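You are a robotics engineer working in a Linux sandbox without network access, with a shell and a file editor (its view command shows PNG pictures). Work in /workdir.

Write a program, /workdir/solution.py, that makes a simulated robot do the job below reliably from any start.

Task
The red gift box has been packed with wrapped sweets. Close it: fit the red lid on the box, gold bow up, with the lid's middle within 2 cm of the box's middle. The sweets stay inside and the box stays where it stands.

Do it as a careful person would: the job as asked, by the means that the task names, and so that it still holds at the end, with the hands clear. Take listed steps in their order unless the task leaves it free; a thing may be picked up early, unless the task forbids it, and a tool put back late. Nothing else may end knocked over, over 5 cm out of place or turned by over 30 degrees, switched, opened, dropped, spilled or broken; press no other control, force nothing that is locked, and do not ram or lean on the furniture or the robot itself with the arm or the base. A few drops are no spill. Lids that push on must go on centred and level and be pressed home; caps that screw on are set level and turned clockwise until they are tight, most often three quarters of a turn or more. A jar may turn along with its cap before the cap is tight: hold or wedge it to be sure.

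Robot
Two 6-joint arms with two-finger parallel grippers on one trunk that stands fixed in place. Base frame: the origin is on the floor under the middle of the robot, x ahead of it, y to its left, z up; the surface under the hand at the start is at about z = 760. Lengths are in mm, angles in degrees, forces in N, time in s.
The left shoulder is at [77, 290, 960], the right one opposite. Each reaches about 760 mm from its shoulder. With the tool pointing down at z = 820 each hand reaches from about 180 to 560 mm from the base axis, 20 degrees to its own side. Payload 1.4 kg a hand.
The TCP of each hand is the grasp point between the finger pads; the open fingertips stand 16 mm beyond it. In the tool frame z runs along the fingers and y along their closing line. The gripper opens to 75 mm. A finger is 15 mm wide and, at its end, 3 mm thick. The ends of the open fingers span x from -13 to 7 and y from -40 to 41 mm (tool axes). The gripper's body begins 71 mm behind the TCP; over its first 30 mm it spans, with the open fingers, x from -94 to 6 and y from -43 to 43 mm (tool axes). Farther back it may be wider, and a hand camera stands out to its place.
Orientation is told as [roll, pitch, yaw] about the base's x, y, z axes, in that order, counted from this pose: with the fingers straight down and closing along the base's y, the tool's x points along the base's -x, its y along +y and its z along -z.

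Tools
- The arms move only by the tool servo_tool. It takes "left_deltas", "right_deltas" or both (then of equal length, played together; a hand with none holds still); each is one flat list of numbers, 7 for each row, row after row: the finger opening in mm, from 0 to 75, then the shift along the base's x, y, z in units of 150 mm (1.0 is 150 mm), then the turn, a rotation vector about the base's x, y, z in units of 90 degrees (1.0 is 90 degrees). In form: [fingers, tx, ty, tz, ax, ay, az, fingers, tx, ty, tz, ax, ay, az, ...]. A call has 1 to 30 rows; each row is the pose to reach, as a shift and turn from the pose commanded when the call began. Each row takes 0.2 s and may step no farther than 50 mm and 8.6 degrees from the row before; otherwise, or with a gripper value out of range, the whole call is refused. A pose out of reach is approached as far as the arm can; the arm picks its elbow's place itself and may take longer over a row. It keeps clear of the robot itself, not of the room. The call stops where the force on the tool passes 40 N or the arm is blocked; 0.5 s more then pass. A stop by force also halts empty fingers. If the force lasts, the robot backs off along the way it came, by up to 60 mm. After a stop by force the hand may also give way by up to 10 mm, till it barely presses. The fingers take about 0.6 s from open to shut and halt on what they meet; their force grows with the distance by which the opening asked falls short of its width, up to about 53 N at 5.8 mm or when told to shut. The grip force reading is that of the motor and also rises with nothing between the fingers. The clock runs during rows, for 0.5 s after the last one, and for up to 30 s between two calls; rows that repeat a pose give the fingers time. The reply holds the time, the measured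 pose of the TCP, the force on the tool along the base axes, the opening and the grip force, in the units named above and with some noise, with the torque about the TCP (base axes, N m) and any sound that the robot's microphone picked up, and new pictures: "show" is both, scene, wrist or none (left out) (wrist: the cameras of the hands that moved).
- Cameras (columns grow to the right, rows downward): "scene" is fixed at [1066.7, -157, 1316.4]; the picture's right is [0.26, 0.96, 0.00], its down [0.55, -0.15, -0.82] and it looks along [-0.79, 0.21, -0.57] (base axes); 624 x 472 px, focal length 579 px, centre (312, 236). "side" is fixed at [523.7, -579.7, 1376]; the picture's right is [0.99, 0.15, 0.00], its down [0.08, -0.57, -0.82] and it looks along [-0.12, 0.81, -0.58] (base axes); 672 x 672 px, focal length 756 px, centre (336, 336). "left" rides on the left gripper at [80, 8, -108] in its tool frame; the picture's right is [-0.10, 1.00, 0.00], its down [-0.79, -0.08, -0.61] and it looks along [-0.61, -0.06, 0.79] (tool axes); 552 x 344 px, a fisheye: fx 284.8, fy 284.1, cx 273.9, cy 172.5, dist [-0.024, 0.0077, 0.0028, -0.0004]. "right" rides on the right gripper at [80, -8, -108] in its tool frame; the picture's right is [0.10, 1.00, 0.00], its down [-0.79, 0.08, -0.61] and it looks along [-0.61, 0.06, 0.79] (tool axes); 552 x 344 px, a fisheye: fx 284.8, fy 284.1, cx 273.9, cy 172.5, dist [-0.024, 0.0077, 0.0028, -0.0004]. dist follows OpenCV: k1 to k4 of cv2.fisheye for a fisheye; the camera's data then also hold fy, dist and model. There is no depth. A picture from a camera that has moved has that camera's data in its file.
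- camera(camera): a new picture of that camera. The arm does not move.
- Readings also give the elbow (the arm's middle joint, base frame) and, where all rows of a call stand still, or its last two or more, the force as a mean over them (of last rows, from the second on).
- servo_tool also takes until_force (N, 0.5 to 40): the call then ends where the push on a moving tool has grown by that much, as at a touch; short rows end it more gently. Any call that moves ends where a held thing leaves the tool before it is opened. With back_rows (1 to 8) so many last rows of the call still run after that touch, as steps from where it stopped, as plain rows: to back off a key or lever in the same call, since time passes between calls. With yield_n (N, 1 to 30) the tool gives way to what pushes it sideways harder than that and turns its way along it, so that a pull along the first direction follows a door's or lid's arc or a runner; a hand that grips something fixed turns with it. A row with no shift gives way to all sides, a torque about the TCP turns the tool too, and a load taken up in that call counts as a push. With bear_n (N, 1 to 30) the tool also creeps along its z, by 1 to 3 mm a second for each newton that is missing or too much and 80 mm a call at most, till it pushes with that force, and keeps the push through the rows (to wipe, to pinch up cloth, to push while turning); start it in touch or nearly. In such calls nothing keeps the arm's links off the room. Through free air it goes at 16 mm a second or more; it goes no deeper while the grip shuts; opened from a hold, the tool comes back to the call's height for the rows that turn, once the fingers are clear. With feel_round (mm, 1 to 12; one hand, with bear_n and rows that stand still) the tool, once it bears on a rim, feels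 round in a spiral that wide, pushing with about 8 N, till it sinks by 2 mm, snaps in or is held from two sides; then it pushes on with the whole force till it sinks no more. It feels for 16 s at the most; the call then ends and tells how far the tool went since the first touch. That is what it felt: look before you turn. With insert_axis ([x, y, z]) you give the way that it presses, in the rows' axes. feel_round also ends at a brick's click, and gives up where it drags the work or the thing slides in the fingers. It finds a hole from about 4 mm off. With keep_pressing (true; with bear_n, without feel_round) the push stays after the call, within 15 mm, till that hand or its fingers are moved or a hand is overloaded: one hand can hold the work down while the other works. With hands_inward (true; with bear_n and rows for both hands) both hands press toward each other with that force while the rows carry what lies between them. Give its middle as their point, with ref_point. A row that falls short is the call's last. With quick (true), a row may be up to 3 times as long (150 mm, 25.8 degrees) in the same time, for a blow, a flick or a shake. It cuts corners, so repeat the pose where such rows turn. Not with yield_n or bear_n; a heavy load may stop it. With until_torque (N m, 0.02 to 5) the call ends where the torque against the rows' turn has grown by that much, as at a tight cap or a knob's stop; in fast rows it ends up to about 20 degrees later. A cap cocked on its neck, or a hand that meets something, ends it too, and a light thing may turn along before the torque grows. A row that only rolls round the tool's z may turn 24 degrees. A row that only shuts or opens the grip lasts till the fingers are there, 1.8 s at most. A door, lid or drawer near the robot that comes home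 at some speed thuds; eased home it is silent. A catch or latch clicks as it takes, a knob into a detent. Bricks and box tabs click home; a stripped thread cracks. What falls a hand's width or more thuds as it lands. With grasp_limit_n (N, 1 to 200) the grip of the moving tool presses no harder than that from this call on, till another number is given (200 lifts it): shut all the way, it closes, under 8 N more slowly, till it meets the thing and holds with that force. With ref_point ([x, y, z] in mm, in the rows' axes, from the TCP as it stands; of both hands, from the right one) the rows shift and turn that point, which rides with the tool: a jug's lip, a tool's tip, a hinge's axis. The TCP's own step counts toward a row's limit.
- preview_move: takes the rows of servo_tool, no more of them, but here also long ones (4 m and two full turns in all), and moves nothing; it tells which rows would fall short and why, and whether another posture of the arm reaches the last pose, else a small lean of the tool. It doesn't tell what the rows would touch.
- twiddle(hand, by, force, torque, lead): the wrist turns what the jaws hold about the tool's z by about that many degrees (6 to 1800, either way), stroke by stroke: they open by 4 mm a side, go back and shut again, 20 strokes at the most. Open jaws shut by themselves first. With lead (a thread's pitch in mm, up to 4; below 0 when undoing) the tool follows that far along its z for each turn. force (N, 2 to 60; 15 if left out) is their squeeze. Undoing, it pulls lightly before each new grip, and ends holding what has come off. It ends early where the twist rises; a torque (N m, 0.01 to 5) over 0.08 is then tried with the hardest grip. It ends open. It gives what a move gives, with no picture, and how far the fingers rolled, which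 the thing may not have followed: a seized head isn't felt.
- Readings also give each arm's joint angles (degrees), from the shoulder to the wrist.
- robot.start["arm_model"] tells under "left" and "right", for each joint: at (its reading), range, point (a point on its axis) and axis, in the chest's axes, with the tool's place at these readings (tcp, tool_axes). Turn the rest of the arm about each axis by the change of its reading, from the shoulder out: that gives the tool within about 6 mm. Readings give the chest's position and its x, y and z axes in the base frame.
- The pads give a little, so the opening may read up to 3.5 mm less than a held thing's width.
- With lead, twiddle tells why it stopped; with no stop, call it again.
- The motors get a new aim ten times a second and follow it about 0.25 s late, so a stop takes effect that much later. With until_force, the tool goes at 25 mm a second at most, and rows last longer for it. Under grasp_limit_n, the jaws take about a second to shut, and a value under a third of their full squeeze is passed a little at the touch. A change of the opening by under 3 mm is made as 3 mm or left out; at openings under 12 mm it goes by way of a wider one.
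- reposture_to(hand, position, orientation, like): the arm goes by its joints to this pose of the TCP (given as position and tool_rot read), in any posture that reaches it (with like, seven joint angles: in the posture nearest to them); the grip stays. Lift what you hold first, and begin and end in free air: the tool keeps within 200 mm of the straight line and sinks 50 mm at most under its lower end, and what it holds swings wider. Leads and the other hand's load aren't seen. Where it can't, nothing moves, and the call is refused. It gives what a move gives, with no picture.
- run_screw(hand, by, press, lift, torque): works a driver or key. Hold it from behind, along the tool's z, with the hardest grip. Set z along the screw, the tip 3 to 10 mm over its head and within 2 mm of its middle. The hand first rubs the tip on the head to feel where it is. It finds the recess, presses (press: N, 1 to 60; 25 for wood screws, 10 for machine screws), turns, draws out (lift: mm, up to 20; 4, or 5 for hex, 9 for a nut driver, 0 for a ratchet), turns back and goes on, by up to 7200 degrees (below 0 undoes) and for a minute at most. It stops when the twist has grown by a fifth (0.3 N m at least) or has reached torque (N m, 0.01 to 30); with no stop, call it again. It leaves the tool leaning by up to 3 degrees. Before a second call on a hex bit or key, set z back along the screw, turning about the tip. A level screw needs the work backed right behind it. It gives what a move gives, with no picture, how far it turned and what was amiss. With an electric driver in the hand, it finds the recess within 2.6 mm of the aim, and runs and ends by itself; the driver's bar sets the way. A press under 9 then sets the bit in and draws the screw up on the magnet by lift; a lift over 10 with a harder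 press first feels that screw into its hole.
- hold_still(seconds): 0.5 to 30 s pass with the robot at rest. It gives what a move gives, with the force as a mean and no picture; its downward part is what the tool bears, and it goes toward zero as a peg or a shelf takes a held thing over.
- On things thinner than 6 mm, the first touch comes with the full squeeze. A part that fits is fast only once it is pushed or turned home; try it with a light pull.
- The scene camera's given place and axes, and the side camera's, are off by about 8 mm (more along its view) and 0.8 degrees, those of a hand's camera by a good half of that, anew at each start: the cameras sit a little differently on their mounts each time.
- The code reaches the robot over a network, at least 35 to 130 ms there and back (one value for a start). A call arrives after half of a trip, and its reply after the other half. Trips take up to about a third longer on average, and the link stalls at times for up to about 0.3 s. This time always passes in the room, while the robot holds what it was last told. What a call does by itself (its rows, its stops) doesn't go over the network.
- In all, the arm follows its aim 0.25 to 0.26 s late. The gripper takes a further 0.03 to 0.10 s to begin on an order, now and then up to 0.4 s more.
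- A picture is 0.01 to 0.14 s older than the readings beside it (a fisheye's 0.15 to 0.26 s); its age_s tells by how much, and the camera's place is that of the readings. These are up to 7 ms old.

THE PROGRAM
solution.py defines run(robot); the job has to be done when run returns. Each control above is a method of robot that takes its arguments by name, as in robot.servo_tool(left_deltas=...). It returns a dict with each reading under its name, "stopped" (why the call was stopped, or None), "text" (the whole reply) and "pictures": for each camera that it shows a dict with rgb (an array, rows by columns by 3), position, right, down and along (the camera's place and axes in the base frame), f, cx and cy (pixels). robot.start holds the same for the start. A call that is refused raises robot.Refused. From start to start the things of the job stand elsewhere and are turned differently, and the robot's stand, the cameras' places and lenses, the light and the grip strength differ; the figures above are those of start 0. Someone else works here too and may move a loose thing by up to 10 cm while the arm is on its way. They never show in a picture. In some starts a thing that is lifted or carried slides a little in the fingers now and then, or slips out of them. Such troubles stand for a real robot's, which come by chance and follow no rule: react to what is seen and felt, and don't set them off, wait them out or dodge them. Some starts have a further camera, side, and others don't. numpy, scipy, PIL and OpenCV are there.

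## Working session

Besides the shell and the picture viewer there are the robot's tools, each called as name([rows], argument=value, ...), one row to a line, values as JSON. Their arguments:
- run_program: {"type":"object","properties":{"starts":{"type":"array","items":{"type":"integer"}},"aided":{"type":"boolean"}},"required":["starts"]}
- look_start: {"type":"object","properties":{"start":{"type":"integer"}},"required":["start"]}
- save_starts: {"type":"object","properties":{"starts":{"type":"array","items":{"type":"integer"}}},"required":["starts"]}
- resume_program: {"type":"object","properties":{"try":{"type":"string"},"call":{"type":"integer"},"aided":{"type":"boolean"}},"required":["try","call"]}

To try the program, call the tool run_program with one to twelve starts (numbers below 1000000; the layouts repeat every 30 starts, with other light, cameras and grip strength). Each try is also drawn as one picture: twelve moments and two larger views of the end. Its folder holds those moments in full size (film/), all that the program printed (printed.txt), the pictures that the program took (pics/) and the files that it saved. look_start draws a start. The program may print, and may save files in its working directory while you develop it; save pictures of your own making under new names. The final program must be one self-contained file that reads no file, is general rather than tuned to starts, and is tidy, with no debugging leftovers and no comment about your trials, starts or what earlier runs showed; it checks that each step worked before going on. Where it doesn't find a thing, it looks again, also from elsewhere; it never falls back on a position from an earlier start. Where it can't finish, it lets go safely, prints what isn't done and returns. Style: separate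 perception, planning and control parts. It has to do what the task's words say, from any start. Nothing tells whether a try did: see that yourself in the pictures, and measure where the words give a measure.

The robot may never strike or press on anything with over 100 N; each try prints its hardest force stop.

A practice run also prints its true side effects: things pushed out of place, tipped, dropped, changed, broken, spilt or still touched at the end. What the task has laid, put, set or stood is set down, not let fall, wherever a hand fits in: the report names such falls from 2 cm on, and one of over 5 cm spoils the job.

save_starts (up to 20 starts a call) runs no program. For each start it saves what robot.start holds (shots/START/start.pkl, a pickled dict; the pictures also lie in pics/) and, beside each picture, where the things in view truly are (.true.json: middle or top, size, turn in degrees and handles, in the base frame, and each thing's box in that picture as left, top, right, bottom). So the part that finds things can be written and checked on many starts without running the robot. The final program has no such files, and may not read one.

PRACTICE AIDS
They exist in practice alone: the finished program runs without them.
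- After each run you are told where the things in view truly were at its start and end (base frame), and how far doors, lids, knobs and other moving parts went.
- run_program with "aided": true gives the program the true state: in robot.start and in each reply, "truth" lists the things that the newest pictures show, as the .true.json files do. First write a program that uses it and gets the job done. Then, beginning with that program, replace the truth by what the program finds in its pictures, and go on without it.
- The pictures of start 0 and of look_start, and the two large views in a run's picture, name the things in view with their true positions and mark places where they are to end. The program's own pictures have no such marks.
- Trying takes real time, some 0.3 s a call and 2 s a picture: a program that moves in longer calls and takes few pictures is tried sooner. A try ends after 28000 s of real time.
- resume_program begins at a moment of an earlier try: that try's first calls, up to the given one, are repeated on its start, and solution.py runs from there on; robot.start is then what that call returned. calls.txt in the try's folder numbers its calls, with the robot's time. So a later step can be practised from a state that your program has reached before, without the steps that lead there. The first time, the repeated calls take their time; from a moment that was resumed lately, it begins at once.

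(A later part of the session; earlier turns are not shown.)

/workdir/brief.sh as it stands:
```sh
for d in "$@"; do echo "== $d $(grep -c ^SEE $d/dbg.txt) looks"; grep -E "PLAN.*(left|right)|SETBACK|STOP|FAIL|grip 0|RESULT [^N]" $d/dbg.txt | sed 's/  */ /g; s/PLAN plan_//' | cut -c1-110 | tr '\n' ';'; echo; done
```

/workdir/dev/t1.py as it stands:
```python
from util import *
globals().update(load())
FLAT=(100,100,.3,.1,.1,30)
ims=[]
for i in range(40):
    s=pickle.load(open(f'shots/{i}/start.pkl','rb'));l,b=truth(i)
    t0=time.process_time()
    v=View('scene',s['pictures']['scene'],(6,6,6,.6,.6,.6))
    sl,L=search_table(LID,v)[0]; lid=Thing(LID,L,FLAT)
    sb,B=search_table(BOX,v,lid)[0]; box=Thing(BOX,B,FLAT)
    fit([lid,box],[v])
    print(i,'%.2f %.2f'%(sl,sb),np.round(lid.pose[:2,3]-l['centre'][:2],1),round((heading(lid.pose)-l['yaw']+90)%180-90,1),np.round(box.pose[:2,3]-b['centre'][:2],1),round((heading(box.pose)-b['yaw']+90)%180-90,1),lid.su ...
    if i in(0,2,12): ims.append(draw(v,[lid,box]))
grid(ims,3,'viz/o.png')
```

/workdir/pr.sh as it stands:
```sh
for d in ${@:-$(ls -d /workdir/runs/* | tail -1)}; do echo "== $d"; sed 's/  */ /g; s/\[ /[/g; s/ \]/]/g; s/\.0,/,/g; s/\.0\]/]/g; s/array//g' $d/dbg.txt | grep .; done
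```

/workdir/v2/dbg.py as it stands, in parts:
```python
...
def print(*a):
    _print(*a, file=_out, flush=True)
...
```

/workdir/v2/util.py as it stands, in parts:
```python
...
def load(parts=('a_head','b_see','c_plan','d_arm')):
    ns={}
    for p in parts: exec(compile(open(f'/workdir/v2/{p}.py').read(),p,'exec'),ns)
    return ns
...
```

run_program(starts=[60,61,62,66,67,68], aided=true)

```text
start 60: the program ran to its end; ended at 90 s after 78 calls; force stops 0; side effects: none; picture: runs/016_start60/film.png
truly, at the start (base frame, mm): box lid middle [624.0, 67.0, 786.0], turned 142.0 degrees; gift box middle [440.0, 0.0, 791.0], turned -90.0 degrees; wrapped sweet middle [427.0, -15.0, 772.0], turned -90.0 degrees; wrapped sweet middle [401.0, 15.0, 772.0], turned -90.0 degrees; wrapped sweet middle [453.0, 15.0, 772.0], turned -90.0 degrees; wrapped sweet middle [479.0, -15.0, 772.0], turned -90.0 degrees
truly, at the end (base frame, mm): box lid middle [444.0, -3.0, 822.0], turned 180.0 degrees; gift box middle [444.0, -3.0, 791.0], turned -90.0 degrees; glue gun switch middle [706.0, -251.0, 782.0], turned to 12.0 degrees (shut -12.0, open 12.0); hot glue stick middle [747.0, -257.0, 834.0], turned 11.0 degrees; glitter bauble middle [749.0, -163.0, 775.0], turned 41.0 degrees; glue gun trigger middle [764.0, -254.0, 788.0], turned to -0.0 degrees (shut 0.0, open 20.0); glue gun middle [758.0, -255.0, 800.0], turned 11.0 degrees; wooden star middle [772.0, -144.0, 765.0], turned -170.0 degrees; glue gun cord middle [696.0, -487.0, 766.0]; frosted craft berry middle [788.0, -89.0, 768.0], turned -104.0 degrees; gold fir sprig middle [813.0, 69.0, 834.0], turned -138.0 degrees; frosted craft berry middle [809.0, -123.0, 768.0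], turned -29.0 degrees; glitter bauble middle [809.0, -78.0, 775.0], turned 173.0 degrees; wooden star middle [815.0, -104.0, 765.0], turned -158.0 degrees; frosted craft berry middle [841.0, -190.0, 768.0], turned 87.0 degrees
truly, parts that move: glue gun switch turns from -12 (shut) to 12 (open) degrees: 12 at the start, 12 to 12 on the way, 12 at the end; glue gun trigger turns from 0 (shut) to 20 (open) degrees: -0 at the start, -0 to -0 on the way, -0 at the end
RESULT None part 0.88

start 61: the program ran to its end; ended at 99 s after 80 calls; force stops 0; side effects: none; picture: runs/016_start61/film.png
truly, at the start (base frame, mm): box lid middle [613.0, 67.0, 786.0], turned 62.0 degrees; gift box middle [440.0, 0.0, 791.0], turned -90.0 degrees; wrapped sweet middle [401.0, 15.0, 772.0], turned -90.0 degrees; wrapped sweet middle [453.0, 15.0, 772.0], turned -90.0 degrees; wrapped sweet middle [427.0, -15.0, 772.0], turned -90.0 degrees; wrapped sweet middle [479.0, -15.0, 772.0], turned -90.0 degrees
truly, at the end (base frame, mm): box lid middle [443.0, -3.0, 822.0], turned 90.0 degrees; gift box middle [443.0, -4.0, 791.0], turned -90.0 degrees; glue gun switch middle [706.0, -251.0, 782.0], turned to 12.0 degrees (shut -12.0, open 12.0); hot glue stick middle [747.0, -257.0, 834.0], turned 11.0 degrees; glitter bauble middle [749.0, -163.0, 775.0], turned 41.0 degrees; glue gun middle [758.0, -255.0, 800.0], turned 11.0 degrees; wooden star middle [772.0, -144.0, 765.0], turned -170.0 degrees; glue gun cord middle [696.0, -487.0, 766.0]; frosted craft berry middle [788.0, -89.0, 768.0], turned -104.0 degrees; glue gun stand middle [819.0, -243.0, 767.0], turned to -0.0 degrees (shut 55.0, open 0.0); frosted craft berry middle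 [809.0, -123.0, 768.0], turned -29.0 degrees; gold fir sprig middle [813.0, 69.0, 834.0], turned -138.0 degrees; glitter bauble middle [809.0, -78.0, 775.0], turned 173.0 degrees; wooden star middle [815.0, -104.0, 765.0], turned -158.0 degrees; frosted craft berry middle [841.0, -190.0, 768.0], turned 87.0 degrees
truly, parts that move: right table drawer slides from 0 (shut) to 320 (open) mm: 0 at the start, 0 to 0 on the way, 0 at the end; left table drawer slides from 0 (shut) to 320 (open) mm: 0 at the start, 0 to 0 on the way, 0 at the end; glue gun switch turns from -12 (shut) to 12 (open) degrees: 12 at the start, 12 to 12 on the way, 12 at the end; glue gun stand turns from 55 (shut) to 0 (open) degrees: -0 at the start, -0 to -0 on the way, -0 at the end; glue gun trigger turns from 0 (shut) to 20 (open) degrees: -0 at the start, -0 to -0 on the way, -0 at the end
RESULT None part 0.80

start 62: the program ran to its end; ended at 203 s after 155 calls; force stops 0; side effects: none; picture: runs/016_start62/film.png
truly, at the start (base frame, mm): box lid middle [610.0, 17.0, 786.0], turned 100.0 degrees; gift box middle [390.0, -50.0, 791.0], turned -90.0 degrees; wrapped sweet middle [377.0, -65.0, 772.0], turned -90.0 degrees; wrapped sweet middle [351.0, -35.0, 772.0], turned -90.0 degrees; wrapped sweet middle [403.0, -35.0, 772.0], turned -90.0 degrees; wrapped sweet middle [429.0, -65.0, 772.0], turned -90.0 degrees; glue gun switch middle [656.0, -301.0, 782.0], turned to 12.0 degrees (shut -12.0, open 12.0); glitter bauble middle [699.0, -213.0, 775.0], turned 41.0 degrees; hot glue stick middle [697.0, -307.0, 834.0], turned 11.0 degrees
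truly, at the end (base frame, mm): box lid middle [376.0, -37.0, 822.0], turned 82.0 degrees; gift box middle [376.0, -37.0, 791.0], turned -98.0 degrees; glue gun switch middle [656.0, -301.0, 782.0], turned to 12.0 degrees (shut -12.0, open 12.0); hot glue stick middle [697.0, -307.0, 834.0], turned 11.0 degrees; glitter bauble middle [699.0, -213.0, 775.0], turned 41.0 degrees; glue gun trigger middle [714.0, -304.0, 788.0], turned to -0.0 degrees (shut 0.0, open 20.0); glue gun middle [708.0, -305.0, 800.0], turned 11.0 degrees; wooden star middle [722.0, -194.0, 765.0], turned -170.0 degrees; glue gun cord middle [646.0, -537.0, 766.0]; frosted craft berry middle [738.0, -139.0, 768.0], turned -104.0 degrees; frosted craft berry middle [759.0, -173.0, 768.0], turned -29.0 degrees; glue gun stand middle [769.0, -293.0, 767.0], turned to -0.0 degrees (shut 55.0, open 0.0)
truly, parts that move: glue gun switch turns from -12 (shut) to 12 (open) degrees: 12 at the start, 12 to 12 on the way, 12 at the end; glue gun trigger turns from 0 (shut) to 20 (open) degrees: -0 at the start, -0 to -0 on the way, -0 at the end; glue gun stand turns from 55 (shut) to 0 (open) degrees: -0 at the start, -0 to -0 on the way, -0 at the end
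RESULT None part 0.37

start 66: the program ran to its end; ended at 131 s after 115 calls; force stops 0; side effects: none; picture: runs/016_start66/film.png
truly, at the start (base frame, mm): box lid middle [629.0, 66.0, 786.0], turned -34.0 degrees; gift box middle [440.0, 0.0, 791.0], turned -90.0 degrees; wrapped sweet middle [401.0, 15.0, 772.0], turned -90.0 degrees; wrapped sweet middle [427.0, -15.0, 772.0], turned -90.0 degrees; wrapped sweet middle [453.0, 15.0, 772.0], turned -90.0 degrees; wrapped sweet middle [479.0, -15.0, 772.0], turned -90.0 degrees
truly, at the end (base frame, mm): box lid middle [441.0, -3.0, 822.0], turned -90.0 degrees; gift box middle [442.0, -2.0, 791.0], turned -90.0 degrees; glue gun switch middle [706.0, -251.0, 782.0], turned to 12.0 degrees (shut -12.0, open 12.0); hot glue stick middle [747.0, -257.0, 834.0], turned 11.0 degrees; glitter bauble middle [749.0, -163.0, 775.0], turned 41.0 degrees; glue gun trigger middle [764.0, -254.0, 788.0], turned to -0.0 degrees (shut 0.0, open 20.0); glue gun middle [758.0, -255.0, 800.0], turned 11.0 degrees; wooden star middle [772.0, -144.0, 765.0], turned -170.0 degrees; glue gun cord middle [696.0, -487.0, 766.0]; frosted craft berry middle [788.0, -88.0, 768.0], turned -104.0 degrees; glue gun stand middle [819.0, -243.0, 767.0], turned to -0.0 degrees (shut 55.0, open 0.0); frosted craft berry middle [809.0, -123.0, 768.0], turned -29.0 degrees; gold fir sprig middle [814.0, 66.0, 834.0], turned -137.0 degrees; glitter bauble middle [809.0, -77.0, 775.0], turned 173.0 degrees; wooden star middle [815.0, -104.0, 765.0], turned -158.0 degrees; frosted craft berry middle [841.0, -190.0, 768.0], turned 87.0 degrees
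truly, parts that move: glue gun switch turns from -12 (shut) to 12 (open) degrees: 12 at the start, 12 to 12 on the way, 12 at the end; right table drawer slides from 0 (shut) to 320 (open) mm: 0 at the start, 0 to 0 on the way, 0 at the end; glue gun trigger turns from 0 (shut) to 20 (open) degrees: -0 at the start, -0 to -0 on the way, -0 at the end; glue gun stand turns from 55 (shut) to 0 (open) degrees: -0 at the start, -0 to -0 on the way, -0 at the end
RESULT None part 0.57

start 67: the program ran to its end; ended at 98 s after 79 calls; force stops 0; side effects: none; picture: runs/016_start67/film.png
truly, at the start (base frame, mm): box lid middle [559.0, 16.0, 786.0], turned -75.0 degrees; gift box middle [390.0, 0.0, 791.0], turned -90.0 degrees; wrapped sweet middle [377.0, -15.0, 772.0], turned -90.0 degrees; wrapped sweet middle [351.0, 15.0, 772.0], turned -90.0 degrees; wrapped sweet middle [429.0, -15.0, 772.0], turned -90.0 degrees; wrapped sweet middle [403.0, 15.0, 772.0], turned -90.0 degrees; glue gun switch middle [656.0, -251.0, 782.0], turned to 12.0 degrees (shut -12.0, open 12.0); hot glue stick middle [697.0, -257.0, 834.0], turned 11.0 degrees; glitter bauble middle [699.0, -163.0, 775.0], turned 41.0 degrees
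truly, at the end (base frame, mm): box lid middle [391.0, -2.0, 822.0], turned -90.0 degrees; gift box middle [391.0, -3.0, 791.0], turned -90.0 degrees; glue gun switch middle [656.0, -251.0, 782.0], turned to 12.0 degrees (shut -12.0, open 12.0); hot glue stick middle [697.0, -257.0, 834.0], turned 11.0 degrees; glue gun feed collar middle [721.0, -252.0, 822.0], slid to -0.0 (shut 0.0, open 4.0); glitter bauble middle [699.0, -163.0, 775.0], turned 41.0 degrees; glue gun trigger middle [714.0, -254.0, 788.0], turned to -0.0 degrees (shut 0.0, open 20.0); glue gun middle [708.0, -255.0, 800.0], turned 11.0 degrees; wooden star middle [722.0, -144.0, 765.0], turned -170.0 degrees; glue gun cord middle [646.0, -487.0, 766.0]; frosted craft berry middle [738.0, -89.0, 768.0], turned -104.0 degrees; glue gun stand middle [769.0, -243.0, 767.0], turned to -0.0 degrees (shut 55.0, open 0.0); frosted craft berry middle [759.0, -123.0, 768.0], turned -29.0 degrees; gold fir sprig middle [763.0, 69.0, 834.0], turned -138.0 degrees; glitter bauble middle [759.0, -78.0, 775.0], turned 173.0 degrees; wooden star middle [765.0, -104.0, 765.0], turned -158.0 degrees
truly, parts that move: glue gun switch turns from -12 (shut) to 12 (open) degrees: 12 at the start, 12 to 12 on the way, 12 at the end; glue gun feed collar slides from 0 (shut) to 4 (open) mm: -0 at the start, -0 to -0 on the way, -0 at the end; glue gun trigger turns from 0 (shut) to 20 (open) degrees: -0 at the start, -0 to -0 on the way, -0 at the end; glue gun stand turns from 55 (shut) to 0 (open) degrees: -0 at the start, -0 to -0 on the way, -0 at the end
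RESULT None part 0.97

start 68: the program ran to its end; ended at 42 s after 31 calls; force stops 0; side effects: gift box lid was dropped, not set down; box lid was let fall 6 cm into its place; picture: runs/016_start68/film.png
truly, at the start (base frame, mm): box lid middle [606.0, 59.0, 786.0], turned 63.0 degrees; gift box middle [440.0, -50.0, 791.0], turned -90.0 degrees; wrapped sweet middle [401.0, -35.0, 772.0], turned -90.0 degrees; wrapped sweet middle [427.0, -65.0, 772.0], turned -90.0 degrees; wrapped sweet middle [453.0, -35.0, 772.0], turned -90.0 degrees; wrapped sweet middle [479.0, -65.0, 772.0], turned -90.0 degrees; left table drawer middle [538.0, 340.0, 670.0], slid to 0.0 (shut 0.0, open 320.0)
truly, at the end (base frame, mm): box lid middle [554.0, 17.0, 814.0], turned 101.0 degrees; gift box middle [440.0, -50.0, 791.0], turned -90.0 degrees; wrapped sweet middle [453.0, -35.0, 772.0], turned -90.0 degrees; wrapped sweet middle [401.0, -35.0, 772.0], turned -90.0 degrees; wrapped sweet middle [427.0, -65.0, 772.0], turned -90.0 degrees; wrapped sweet middle [479.0, -65.0, 772.0], turned -90.0 degrees; glue gun switch middle [706.0, -301.0, 782.0], turned to 12.0 degrees (shut -12.0, open 12.0); hot glue stick middle [747.0, -307.0, 834.0], turned 11.0 degrees; glitter bauble middle [749.0, -213.0, 775.0], turned 41.0 degrees; glue gun trigger middle [764.0, -304.0, 788.0], turned to -0.0 degrees (shut 0.0, open 20.0); glue gun middle [758.0, -305.0, 800.0], turned 11.0 degrees; wooden star middle [772.0, -194.0, 765.0], turned -170.0 degrees; glue gun cord middle [696.0, -537.0, 766.0]; frosted craft berry middle [788.0, -139.0, 768.0], turned -104.0 degrees; glue gun stand middle [819.0, -293.0, 767.0], turned to -0.0 degrees (shut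 55.0, open 0.0); frosted craft berry middle [809.0, -173.0, 768.0], turned -29.0 degrees
truly, parts that move: left table drawer slides from 0 (shut) to 320 (open) mm: 0 at the start, 0 to 0 on the way, 0 at the end; right table drawer slides from 0 (shut) to 320 (open) mm: 0 at the start, 0 to 0 on the way, 0 at the end; glue gun trigger turns from 0 (shut) to 20 (open) degrees: -0 at the start, -0 to -0 on the way, -0 at the end; glue gun switch turns from -12 (shut) to 12 (open) degrees: 12 at the start, 12 to 12 on the way, 12 at the end; glue gun stand turns from 55 (shut) to 0 (open) degrees: -0 at the start, -0 to -0 on the way, -0 at the end
RESULT neither hand reaches the bow part 0.39
```

```bash
cd /workdir && sh brief.sh runs/016_*
```

```text
== runs/016_start60 12 looks
pinch left tilt 40 skew 0 back 4 ; grip 0 17.5 31.0; grip 0 0.0 29.1;SETBACK the lid slipped out of the fingers;pinch left tilt 30 skew 0 back 3 ; grip 0 17.5 31.4;
== runs/016_start61 12 looks
pinch left tilt 50 skew 45 back 5 ; grip 0 16.8 31.1; grip 0 0.0 42.8;SETBACK the lid slipped out of the fingers;pinch left tilt 45 skew 0 back 5 ; grip 0 17.0 32.5;
== runs/016_start62 23 looks
pinch left tilt 45 skew 15 back 5 ;SETBACK the lid or the box was moved;pinch left tilt 55 skew 0 back 6 ; grip 0 17.2 30.9; grip 0 0.0 26.8;SETBACK the lid slipped out of the fingers;pinch left tilt 35 skew 0 back 4 ; grip 0 17.9 33.1;SETBACK the lid slipped out of the fingers;pinch left tilt 50 skew 0 back 5 ; mv l [ 8 -11 0 0 -2 -7] miss [-3.4 1.6 -1.4] 1.4 F [-12 5 0] w 44.5 FAIL;SETBACK the hand did not get over the lid; mv l [ 0 0 65 0 0 0] miss [-12. 4.7 -57.2] 3.8 F [-34 14 -5] w 44.5 FAIL;pinch right tilt 55 skew 0 back 6 ; grip 0 17.0 32.4;
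== runs/016_start66 17 looks
pinch left tilt 45 skew 0 back 5 ;SETBACK the lid or the box was moved;pinch left tilt 55 skew 0 back 28 ; grip 0 17.0 31.6;STOP stopped in row 11 (left hand): the held thing left the tool; the commanded pose is now the measured one [; mv l [ 0 0 95 0 0 0] miss [ 0. -0.9 -3.5] 0.2 F [-1 0 -1] w 0.0 FAIL;SETBACK the lid slipped out of the fingers;pinch left tilt 45 skew 0 back 5 ; grip 0 16.6 32.0; grip 0 0.0 45.2;SETBACK the lid slipped out of the fingers;pinch left tilt 50 skew 0 back 5 ; grip 0 16.6 32.2;
== runs/016_start67 12 looks
pinch left tilt 40 skew 0 back 4 ; grip 0 17.3 30.8; grip 0 0.0 39.9;SETBACK the lid slipped out of the fingers;pinch left tilt 25 skew 0 back 3 ; grip 0 15.4 32.3;
== runs/016_start68 5 looks
pinch left tilt 55 skew 45 back 6 ; grip 0 17.3 29.8; grip 0 0.0 26.9;SETBACK the lid slipped out of the fingers;RESULT neither hand reaches the bow;
```

```bash
cd /workdir && sh pr.sh runs/016_start62 | cut -c1-150 | sed -n 14,75p; sh pr.sh runs/016_start68 | cut -c1-150 | tail -8
```

```text
 mv l [-2 -10 -43 -2 -1 1] miss [1.1 0.5 2.] 0.3 F [0 0 0] w 45.1 
SEE 4 box 387 -47 y0.1 lid-box 189.6 13.7 -0.2 y11.8 t0.1 TRUE 190 13 0 y12 t0 | sc 99/126 42/146 ri 90/111 94/118 si 85/126 63/164 le 80/88 75/92 n6 
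 mv l [-2 -1 -30 0 0 0] miss [-0.1 -0.3 0.1] 0.1 F [0 0 2] w 45.1 
 grip 0 17.2 30.9
 mv l [0 0 94 0 0 0] miss [-1.6 1.9 -11.] 1.5 F [-1 0 -2] w 17.2 
SEE 5 box 386 -48 y0.2 lid-box 186.1 14.3 80.9 y3.7 t1.5 TRUE 187 14 82 y4 t1 | sc 90/95 17/83 ri 41/104 96/118 si 83/129 84/164 le 57/79 34/48 n6 rl
 mv l [-74 -2 1 -2 -2 -1] miss [-1.1 0. 0.5] 0.3 F [5 -2 -1] w 17.2 
DROP at 0.374084465947188
 grip 0 0.0 26.8
SETBACK the lid slipped out of the fingers
 mv l [0 0 37 0 0 0] miss [-0.8 1.6 -1.5] 0.5 F [0 0 -2] w 0.0 
 mv l [-121 216 12 26 5 -5] miss [-3.2 0.2 0.9] 0.7 F [1 -1 0] w 75.0 
SEE 6 box 385 -48 y0.0 lid-box 110.2 3.5 0.8 y3.8 t0.0 TRUE 124 8 28 y2 t29 | sc 71/99 34/95 ri 17/70 78/100 si 25/93 78/102 le 17/74 66/96 n8 rl
PLAN plan_pinch left tilt 35 skew 0 back 4 
 mv l [124 -216 -59 -4 -1 -2] miss [3.2 -0.2 1.2] 0.5 F [-6 4 -1] w 45.1 
SEE 7 box 381 -49 y0.0 lid-box 110.5 3.7 0.8 y3.5 t0.0 TRUE 124 8 28 y2 t29 | sc 72/99 29/92 si 28/93 68/106 ri 17/72 78/101 le 8/55 43/99 n13 r
 mv l [-7 0 -48 0 0 -1] miss [14. -9.7 17.] 4.4 F [8 -4 3] w 44.9 
SEE 8 box 381 -49 y-0.2 lid-box 107.8 3.5 1.0 y4.7 t0.1 TRUE 122 7 28 y4 t29 | sc 76/96 21/92 ri 16/69 74/100 si 26/91 66/100 n13 r
 mv l [-16 9 -16 3 3 1] miss [15. -6.1 16.2] 4.6 F [2 -1 3] w 44.9 
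SEE 9 box 380 -49 y-0.4 lid-box 105.3 5.1 1.2 y6.3 t0.1 TRUE 121 8 28 y6 t29 | sc 76/96 21/95 ri 16/67 73/99 si 24/90 60/95 n13 r
 mv l [-18 8 -16 2 4 1] miss [16.8 -7.3 15.] 5.1 F [8 -3 4] w 44.9 
SEE 10 box 379 -49 y-0.8 lid-box 103.9 5.9 1.5 y7.1 t0.1 TRUE 119 9 28 y7 t29 | sc 77/95 24/101 ri 17/67 73/99 si 25/89 57/92 n13 r
 mv l [-19 8 -43 2 4 0] miss [26.1 -14.7 36.3] 8.3 F [2 2 8] w 44.7 
 mv l [-26 15 -36 4 7 -1] miss [25.8 -17.7 35.3] 9.4 F [1 1 7] w 44.7 
 mv l [-26 18 -35 5 8 0] miss [24.5 -18.5 35.4] 8.2 F [1 2 6] w 44.9 
 grip 0 17.9 33.1
 mv l [0 0 64 0 0 0] miss [-13.8 7.1 -27.6] 5.0 F [1 1 -2] w 5.1 
SETBACK the lid slipped out of the fingers
 grip 33.1 33.2 0.1
 mv l [0 0 42 0 0 0] miss [-5.1 2.1 -15.1] 2.3 F [-6 5 -1] w 33.2 
 mv l [-116 236 25 6 0 -1] miss [-8.6 1.2 -9.1] 2.3 F [2 -1 0] w 74.5 
SEE 11 box 366 -37 y-7.5 lid-box 79.7 5.4 34.7 y19.3 t33.0 TRUE 94 9 31 y20 t33 | sc 115/116 42/61 ri 73/79 74/91 si 110/111 69/73 le 88/97 61/81 n14 
PLAN plan_pinch left tilt 50 skew 0 back 5 
 mv l [114 -210 -17 -24 28 13] miss [-3.6 -3.2 -4.8] 0.9 F [-2 1 0] w 44.5 
SEE 12 box 366 -38 y-7.4 lid-box 79.8 5.5 34.5 y19.2 t32.9 TRUE 94 9 31 y20 t33 | sc 89/89 9/61 ri 72/79 66/90 si 67/89 46/73 le 74/75 0/2 n13 rl
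 mv l [-1 -6 -44 -2 -1 1] miss [-9.9 3.3 0.8] 3.2 F [7 -2 1] w 44.5 
SEE 13 box 365 -39 y-8.4 lid-box 81.8 2.2 34.5 y17.5 t33.1 TRUE 97 4 31 y17 t33 | sc 90/92 9/61 ri 72/79 73/92 si 35/82 40/74 le 88/92 0/11 n6 rl
 mv l [11 -11 -1 -1 -3 -2] miss [0.3 0.1 -0.5] 0.3 F [-6 2 1] w 44.5 
SEE 14 box 365 -39 y-8.6 lid-box 90.1 -5.1 33.2 y11.1 t31.8 TRUE 105 -4 30 y12 t32 | sc 80/81 6/68 ri 87/96 71/92 si 35/88 44/78 le 80/87 0/12 n6 rl
 mv l [8 -11 0 0 -2 -7] miss [-3.4 1.6 -1.4] 1.4 F [-12 5 0] w 44.5 FAIL
SETBACK the hand did not get over the lid
 mv l [0 0 65 0 0 0] miss [-12. 4.7 -57.2] 3.8 F [-34 14 -5] w 44.5 FAIL
 mv l [-110 228 67 20 -34 -5] miss [-9.7 1.1 1.5] 1.8 F [5 -1 3] w 74.5 
SEE 15 box 366 -39 y-8.5 lid-box 84.0 -9.9 31.7 y3.9 t30.4 TRUE 98 -11 29 y4 t30 | sc 95/115 53/69 ri 84/99 67/83 si 106/107 69/76 le 68/73 54/84 n6 r
PLAN plan_pinch none
PLAN plan_drag none
PLAN plan_pinch right tilt 55 skew 0 back 6 
 mv r [99 229 -25 25 25 -7] miss [-1.1 -0.8 0.] 0.6 F [-3 0 0] w 45.1 
SEE 16 box 367 -39 y-8.0 lid-box 83.7 -10.4 31.0 y3.4 t30.4 TRUE 98 -11 29 y4 t30 | sc 92/109 47/70 le 69/73 54/84 si 106/107 71/76 ri 64/65 0/8 n6 lr
 mv r [2 2 -46 1 -1 0] miss [0.2 -0.4 2.2] 0.3 F [-1 0 2] w 45.1 
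SEE 17 box 370 -39 y-8.1 lid-box 83.7 -9.9 31.4 y3.5 t30.4 TRUE 98 -11 29 y4 t30 | sc 83/98 48/69 si 100/107 71/76 ri 79/88 0/0 le 65/73 54/84 n8 rl
 mv r [2 -1 -30 0 0 0] miss [0.1 -0.5 -0.7] 0.5 F [1 1 2] w 45.1 
 grip 0 17.0 32.4
 mv r [0 0 95 0 0 0] miss [0.1 -2. -6.8] 0.9 F [-6 0 0] w 16.8 
SEE 18 box 371 -37 y-8.0 lid-box 84.2 -13.3 121.2 y-0.5 t29.8 TRUE 97 -16 117 y-1 t29 | sc 101/118 49/59 le 71/96 61/118 si 109/117 101/110 ri 53/71 1
 mv r [-117 7 -32 2 -35 0] miss [-1.4 0.1 -1.3] 0.4 F [4 0 -1] w 16.8 
SEE 19 box 370 -37 y-8.1 lid-box -8.4 -6.7 82.3 y-0.8 t7.0 TRUE -12 -9 83 y-1 t8 | sc 86/108 119/133 le 82/88 64/83 si 119/124 124/132 ri 56/69 9/9 n6
 mv r [1 2 -18 -1 -1 1] miss [-1.4 -0.4 -2.1] 0.6 F [0 -1 2] w 16.8 
 mv r [1 0 2 0 -1 0] miss [0.3 -0. -0.4] 0.2 F [2 1 -2] w 16.8 
 mv r [13 10 -19 -4 6 0] miss [0.5 -0. 0.1] 0.3 F [-3 -1 -1] w 16.8 
SEE 20 box 373 -35 y-7.9 lid-box 0.0 -0.2 45.4 y-0.3 t0.4 TRUE -1 0 45 y0 t1 | sc 64/94 65/68 si 89/103 57/62 ri 45/60 5/5 le 80/95 36/36 n8 rl
 mv r [-3 -1 -19 0 0 0] miss [1.9 2.3 9.4] 1.0 F [-1 -2 5] w 16.7 
SETBACK the lid slipped out of the fingers
 mv l [0 0 32 0 0 0] miss [0. 0.3 2.] 0.2 F [-1 0 -1] w 0.0 
 mv l [-106 159 8 27 6 -8] miss [-1.4 0.3 0.2] 0.5 F [3 0 1] w 74.9 
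SEE 4 box 443 -50 y-0.1 lid-box 100.8 64.2 31.4 y11.3 t29.3 TRUE 114 67 28 y11 t29 | sc 113/117 93/115 si 101/107 76/81 ri 67/70 88/106 le 84/94 69/92
PLAN plan_pinch none
PLAN plan_drag none
PLAN plan_pinch none
RESULT neither hand reaches the bow
```

View /workdir/runs/016_start62/film.png

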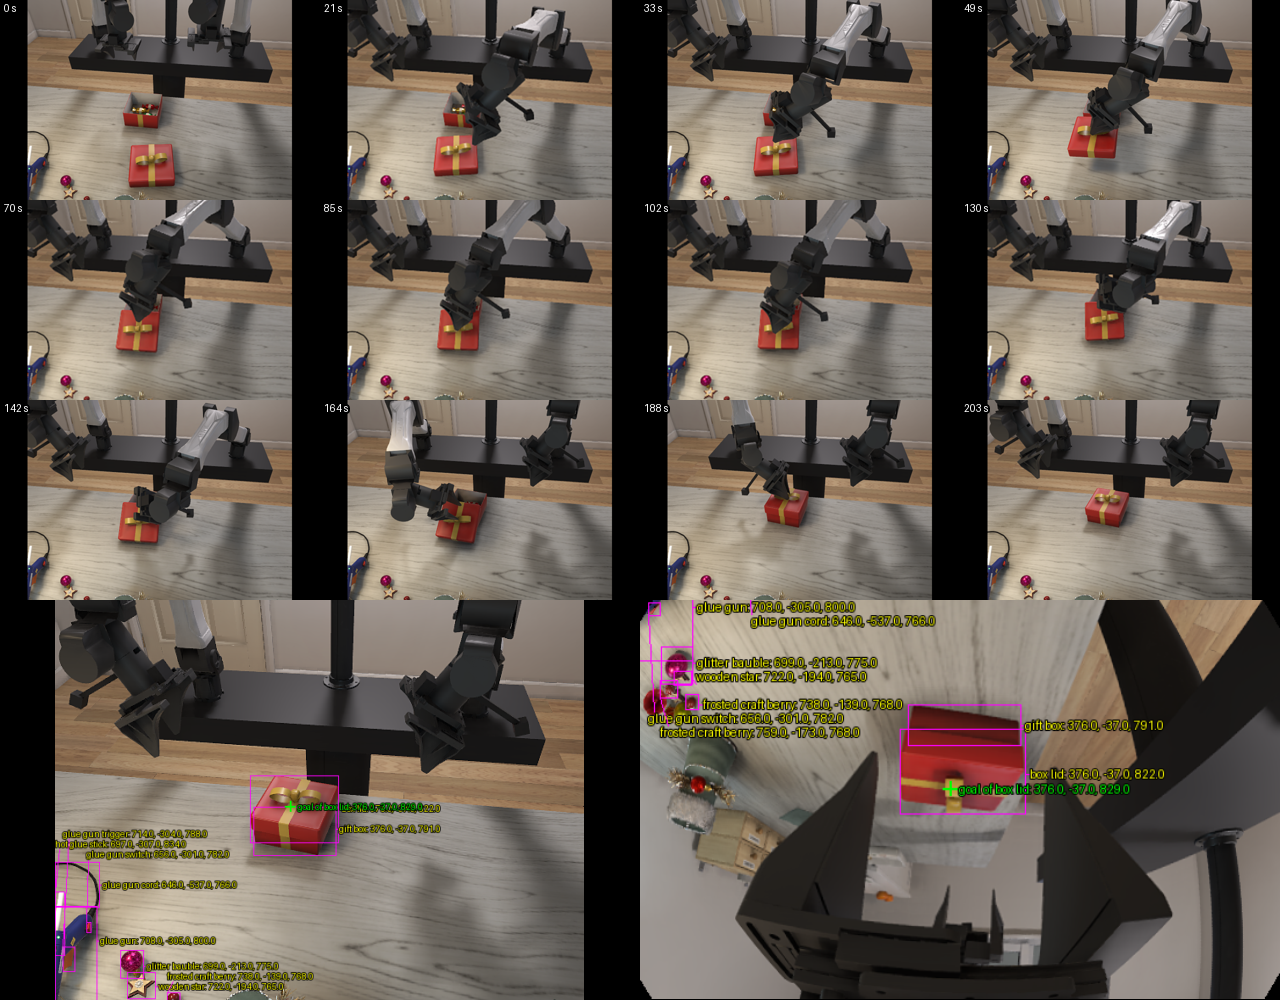

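View /workdir/runs/016_start68/film.png

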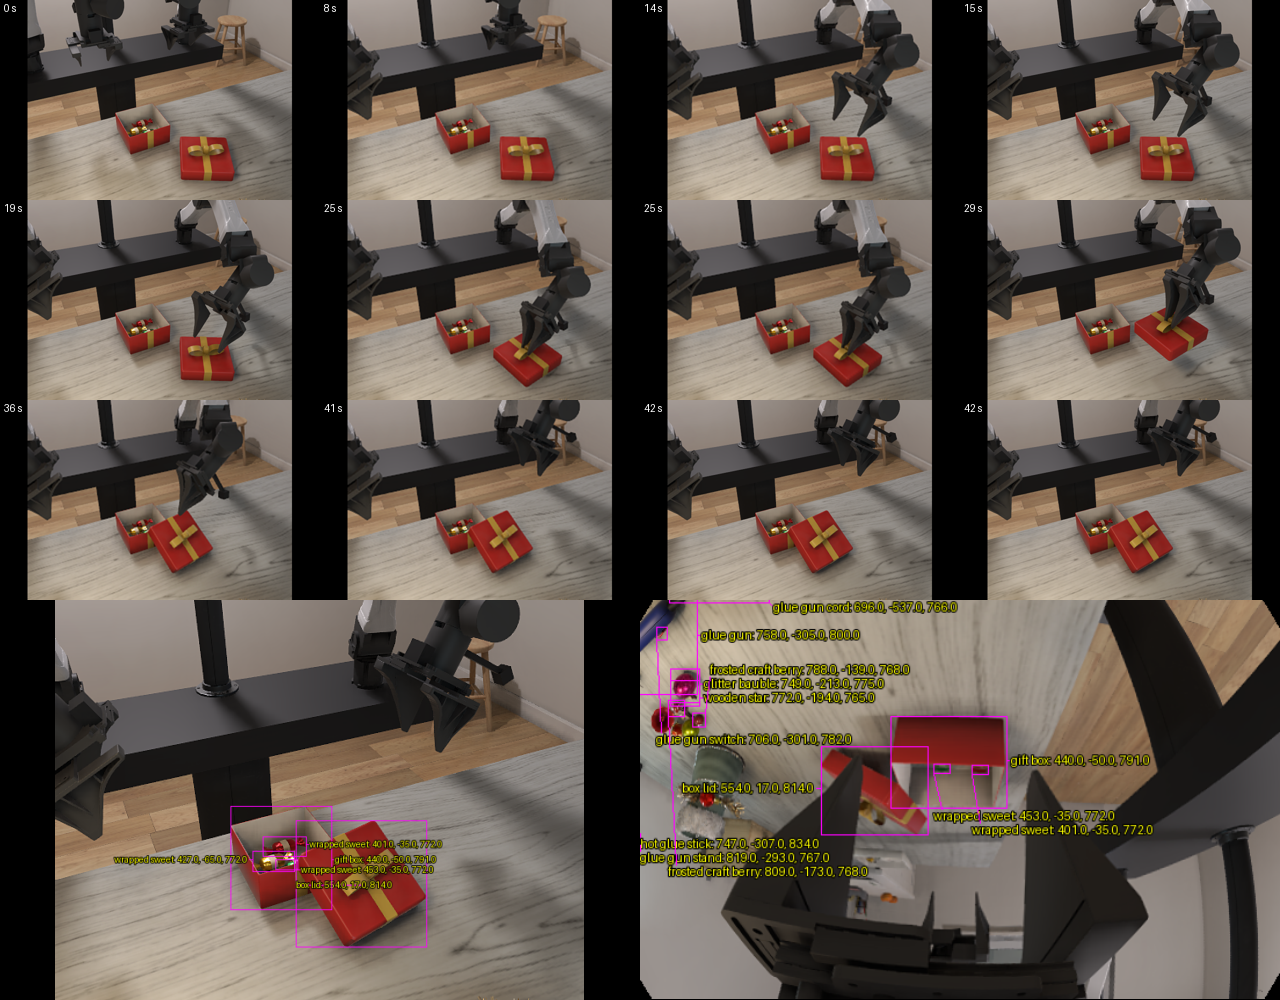

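```bash
cd /workdir && sh pr.sh runs/016_start66 | cut -c1-130 | sed -n 5,26p; grep -c "left the tool" runs/014_*/calls.txt; head -5 runs/014_start131/calls.txt | cut -c1-200; cat v2/t2.py v2/util.py v2/t1.py
python3 - <<'EOF'
import pickle,numpy as np
L=pickle.load(open('/workdir/runs/016_start66/log.pkl','rb'))
for i,l in enumerate(L):
    print(i,{k:(np.round(v.get('centre',v.get('top',0))),v.get('size')) for k,v in l['tr'].items() if k in('gold fir sprig','box lid')})
EOF
```

```text
 mv l [318 -57 -84 -11 -42 -33] miss [0.2 -1.7 3.2] 0.3 F [-6 2 0] w 45.1 
SEE 1 box 442 -2 y-0.2 lid-box 188.9 65.4 0.0 y-33.8 t0.0 TRUE 189 66 0 y-34 t0 | sc 95/113 62/146 si 118/128 112/118 ri 82/99 96/
 mv l [3 1 -56 0 -1 1] miss [-1.6 0.2 -4.4] 0.3 F [-6 3 1] w 45.1 
SEE 2 box 442 -2 y-0.1 lid-box 274.6 73.8 0.1 y-34.4 t0.1 TRUE 275 74 0 y-35 t0 | sc 58/58 105/146 ri 98/98 87/118 si 128/128 110/
SETBACK the lid or the box was moved
 mv l [0 0 93 0 0 0] miss [-1.3 1. -3.6] 0.7 F [-6 3 -2] w 45.1 
 mv l [-193 163 14 12 8 -52] miss [2. -1. 3.2] 0.9 F [4 0 0] w 75.1 
SEE 3 box 442 -2 y-0.1 lid-box 274.5 73.6 0.1 y-34.5 t0.1 TRUE 275 74 0 y-35 t0 | sc 58/58 136/146 ri 98/98 87/118 si 126/128 111/
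PLAN plan_pinch left tilt 55 skew 0 back 28 
 mv l [258 -144 -53 -24 -12 50] miss [-1.3 1.2 -2.7] 0.4 F [-7 2 0] w 45.1 
SEE 4 box 442 -2 y-0.1 lid-box 274.5 73.6 0.2 y-34.4 t0.1 TRUE 275 74 0 y-35 t0 | sc 52/58 138/146 ri 98/98 88/118 si 122/128 110/
 mv l [3 -3 -48 1 -1 0] miss [0.9 0.5 3.1] 0.1 F [1 0 1] w 45.1 
SEE 5 box 442 -2 y-0.1 lid-box 274.5 73.6 0.2 y-34.5 t0.1 TRUE 275 74 0 y-35 t0 | sc 44/58 137/146 ri 98/98 92/118 si 112/128 110/
 mv l [0 -1 -31 0 0 0] miss [-2.1 -0.7 -2.3] 0.6 F [-7 3 2] w 45.1 
 mv l [2 1 2 0 0 0] miss [2.4 2.7 0.3] 0.7 F [-4 1 1] w 45.1 
 mv l [-2 -3 0 0 1 0] miss [-1.5 -0. -2.2] 0.3 F [-3 1 0] w 45.1 
 grip 0 17.0 31.6
STOP stopped in row 11 (left hand): the held thing left the tool; the commanded pose is now the measured one []
 mv l [0 0 95 0 0 0] miss [0. -0.9 -3.5] 0.2 F [-1 0 -1] w 0.0 FAIL
SETBACK the lid slipped out of the fingers
 mv l [0 0 29 0 0 0] miss [-0.1 0.6 -4.3] 0.2 F [-1 0 0] w 0.0 
 mv l [-259 147 14 22 12 -50] miss [-3.2 -2. 0.6] 0.9 F [3 0 0] w 75.1 
runs/014_start131/calls.txt:0
runs/014_start132/calls.txt:0
runs/014_start133/calls.txt:0
runs/014_start134/calls.txt:0
runs/014_start135/calls.txt:0
runs/014_start136/calls.txt:0
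1 7.1 s servo_tool
2 11.3 s servo_tool
3 12.4 s hold_still
4 12.5 s camera
5 12.6 s camera
from util import *
ns=load(('a_head','b_see','c_plan'));globals().update(ns)
class A:
    def __init__(s,st,h): s.chain=Chain(st,h)
    def strain(s,g): return s.chain.strain(g)
st=start(0);arms={h:A(st,h) for h in('left','right')}
rng=np.random.default_rng(int(sys.argv[3]))
def d(g):
    z=g.tool[:3,2];return '%s t%.0f s%.0f b%.0f'%(g.hand[0],np.degrees(np.arccos(-z[2])),(np.degrees(np.arctan2(z[1],z[0]))+90)%180-90,length(g.tool[:2,3]))
for i in range(int(sys.argv[1]),int(sys.argv[2])):
    l,b=truth(i);t0=time.process_time()
    L=pose([*l['centre'][:2],760],turn(l['yaw']*Z));B=pose([*b['centre'][:2],760],turn(b['yaw']*Z))
    if int(sys.argv[3]):
        a=rng.uniform(0,6.28);L=moved(L,[100*np.cos(a),100*np.sin(a),0])
    o=[]
    for k in range(4):
        g=plan_pinch(arms,L,B,15)
        if g: o.append(d(g));break
        g=plan_drag(arms,L,B)
        if not g: o.append('STUCK %s %s %s'%(L[:2,3].round(),B[:2,3],plan_pinch(arms,L,B,1000) is not None));break
        o.append('drag '+d(g)+str(g.pull[:2].round()));L=moved(L,g.pull)
    print(i,', '.join(o),'%.1fs'%(time.process_time()-t0))
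import pickle,json,glob,time,sys,cv2,numpy as np
sys.path.insert(0,'/workdir/dev')
from show import grid
np.set_printoptions(suppress=True,linewidth=220,precision=1)
def load(parts=('a_head','b_see','c_plan','d_arm')):
    ns={}
    for p in parts: exec(compile(open(f'/workdir/v2/{p}.py').read(),p,'exec'),ns)
    return ns
def truth(i):
    th={}
    for f in glob.glob(f'/workdir/shots/{i}/pics/*.true.json'):
        for t in json.load(open(f))['things']: th.setdefault(t['name'],t)
    return th['box lid'],th['gift box']
def start(i): return pickle.load(open(f'/workdir/shots/{i}/start.pkl','rb'))
def spy(ns):
    "records the last fit"
    last={};f=ns['fit']
    def fit(things,views,b=()):
        f(things,views,b);last['things']=things;last['views']=views;last['n']=last.get('n',0)+1
    ns['fit']=fit
    return last
def sup(last):
    return ' '.join(v.name[:2]+' '+' '.join('%d/%d'%t.support.get(v.name,(0,0)) for t in last['things']) for v in last['views'])
from util import *
ns=load(('a_head','b_see'));last=spy(ns);globals().update(ns)
class A:
    def __init__(s,st,h):
        s.tool=pose(st[h+'_position'],Rotation.from_euler('xyz',st[h+'_tool_rot'],degrees=True).as_matrix()@FINGERS_DOWN);s.width=st[h+'_grip_width']
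for i in range(int(sys.argv[1]),int(sys.argv[2])):
    s=start(i);l,b=truth(i);t0=time.process_time()
    arms={h:A(s,h) for h in('left','right')}
    E=Eyes(s,arms);last['n']=0
    S=E.read(s['pictures'])
    e=lambda T,t:'None' if T is None else '%s %.1f'%(np.round(T[:2,3]-t['centre'][:2]),(heading(T)-t['yaw']+90)%180-90)
    print(i,e(S.lid,l),e(S.box,b),sup(last),[np.round(offset(T,arms[h].tool)).astype(int).tolist() for h,T in S.tools.items()],last['n'],'%.1fs'%(time.process_time()-t0))
0 {'box lid': (array([629.,  66., 786.]), [129.0, 129.0, 52.0])}
1 {'box lid': (array([629.,  66., 786.]), [129.0, 129.0, 52.0]), 'gold fir sprig': (array([813.,  70., 834.]), [54.0, 53.0, 34.0])}
2 {'box lid': (array([715.,  74., 786.]), [129.0, 129.0, 52.0]), 'gold fir sprig': (array([879.,  23., 836.]), [42.0, 53.0, 36.0])}
3 {'box lid': (array([715.,  74., 786.]), [129.0, 129.0, 52.0])}
4 {'box lid': (array([715.,  74., 786.]), [129.0, 129.0, 52.0]), 'gold fir sprig': (array([879.,  23., 836.]), [42.0, 53.0, 36.0])}
5 {'box lid': (array([715.,  74., 786.]), [129.0, 129.0, 52.0]), 'gold fir sprig': (array([879.,  23., 836.]), [42.0, 53.0, 36.0])}
6 {'box lid': (array([656., 121., 786.]), [129.0, 129.0, 52.0])}
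7 {'box lid': (array([656., 121., 786.]), [129.0, 129.0, 52.0]), 'gold fir sprig': (array([882.,  21., 836.]), [42.0, 53.0, 36.0])}
8 {'box lid': (array([656., 121., 786.]), [129.0, 129.0, 52.0]), 'gold fir sprig': (array([882.,  21., 836.]), [42.0, 53.0, 36.0])}
9 {'box lid': (array([654., 124., 786.]), [129.0, 129.0, 52.0])}
10 {'box lid': (array([654., 124., 786.]), [129.0, 129.0, 52.0]), 'gold fir sprig': (array([882.,  21., 836.]), [42.0, 53.0, 36.0])}
11 {'box lid': (array([654., 124., 786.]), [129.0, 129.0, 52.0]), 'gold fir sprig': (array([882.,  21., 836.]), [42.0, 53.0, 36.0])}
12 {'box lid': (array([649., 127., 870.]), [129.0, 129.0, 52.0]), 'gold fir sprig': (array([882.,  21., 836.]), [42.0, 53.0, 36.0])}
13 {'box lid': (array([431.,  14., 870.]), [129.0, 129.0, 52.0]), 'gold fir sprig': (array([814.,  66., 834.]), [54.0, 53.0, 34.0])}
14 {'box lid': (array([442.,  -1., 830.]), [129.0, 129.0, 52.0]), 'gold fir sprig': (array([814.,  66., 834.]), [54.0, 53.0, 34.0])}
15 {'box lid': (array([441.,  -3., 822.]), [129.0, 129.0, 52.0]), 'gold fir sprig': (array([814.,  66., 834.]), [54.0, 53.0, 34.0])}
16 {'box lid': (array([441.,  -3., 822.]), [129.0, 129.0, 52.0]), 'gold fir sprig': (array([814.,  66., 834.]), [54.0, 53.0, 34.0])}
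```

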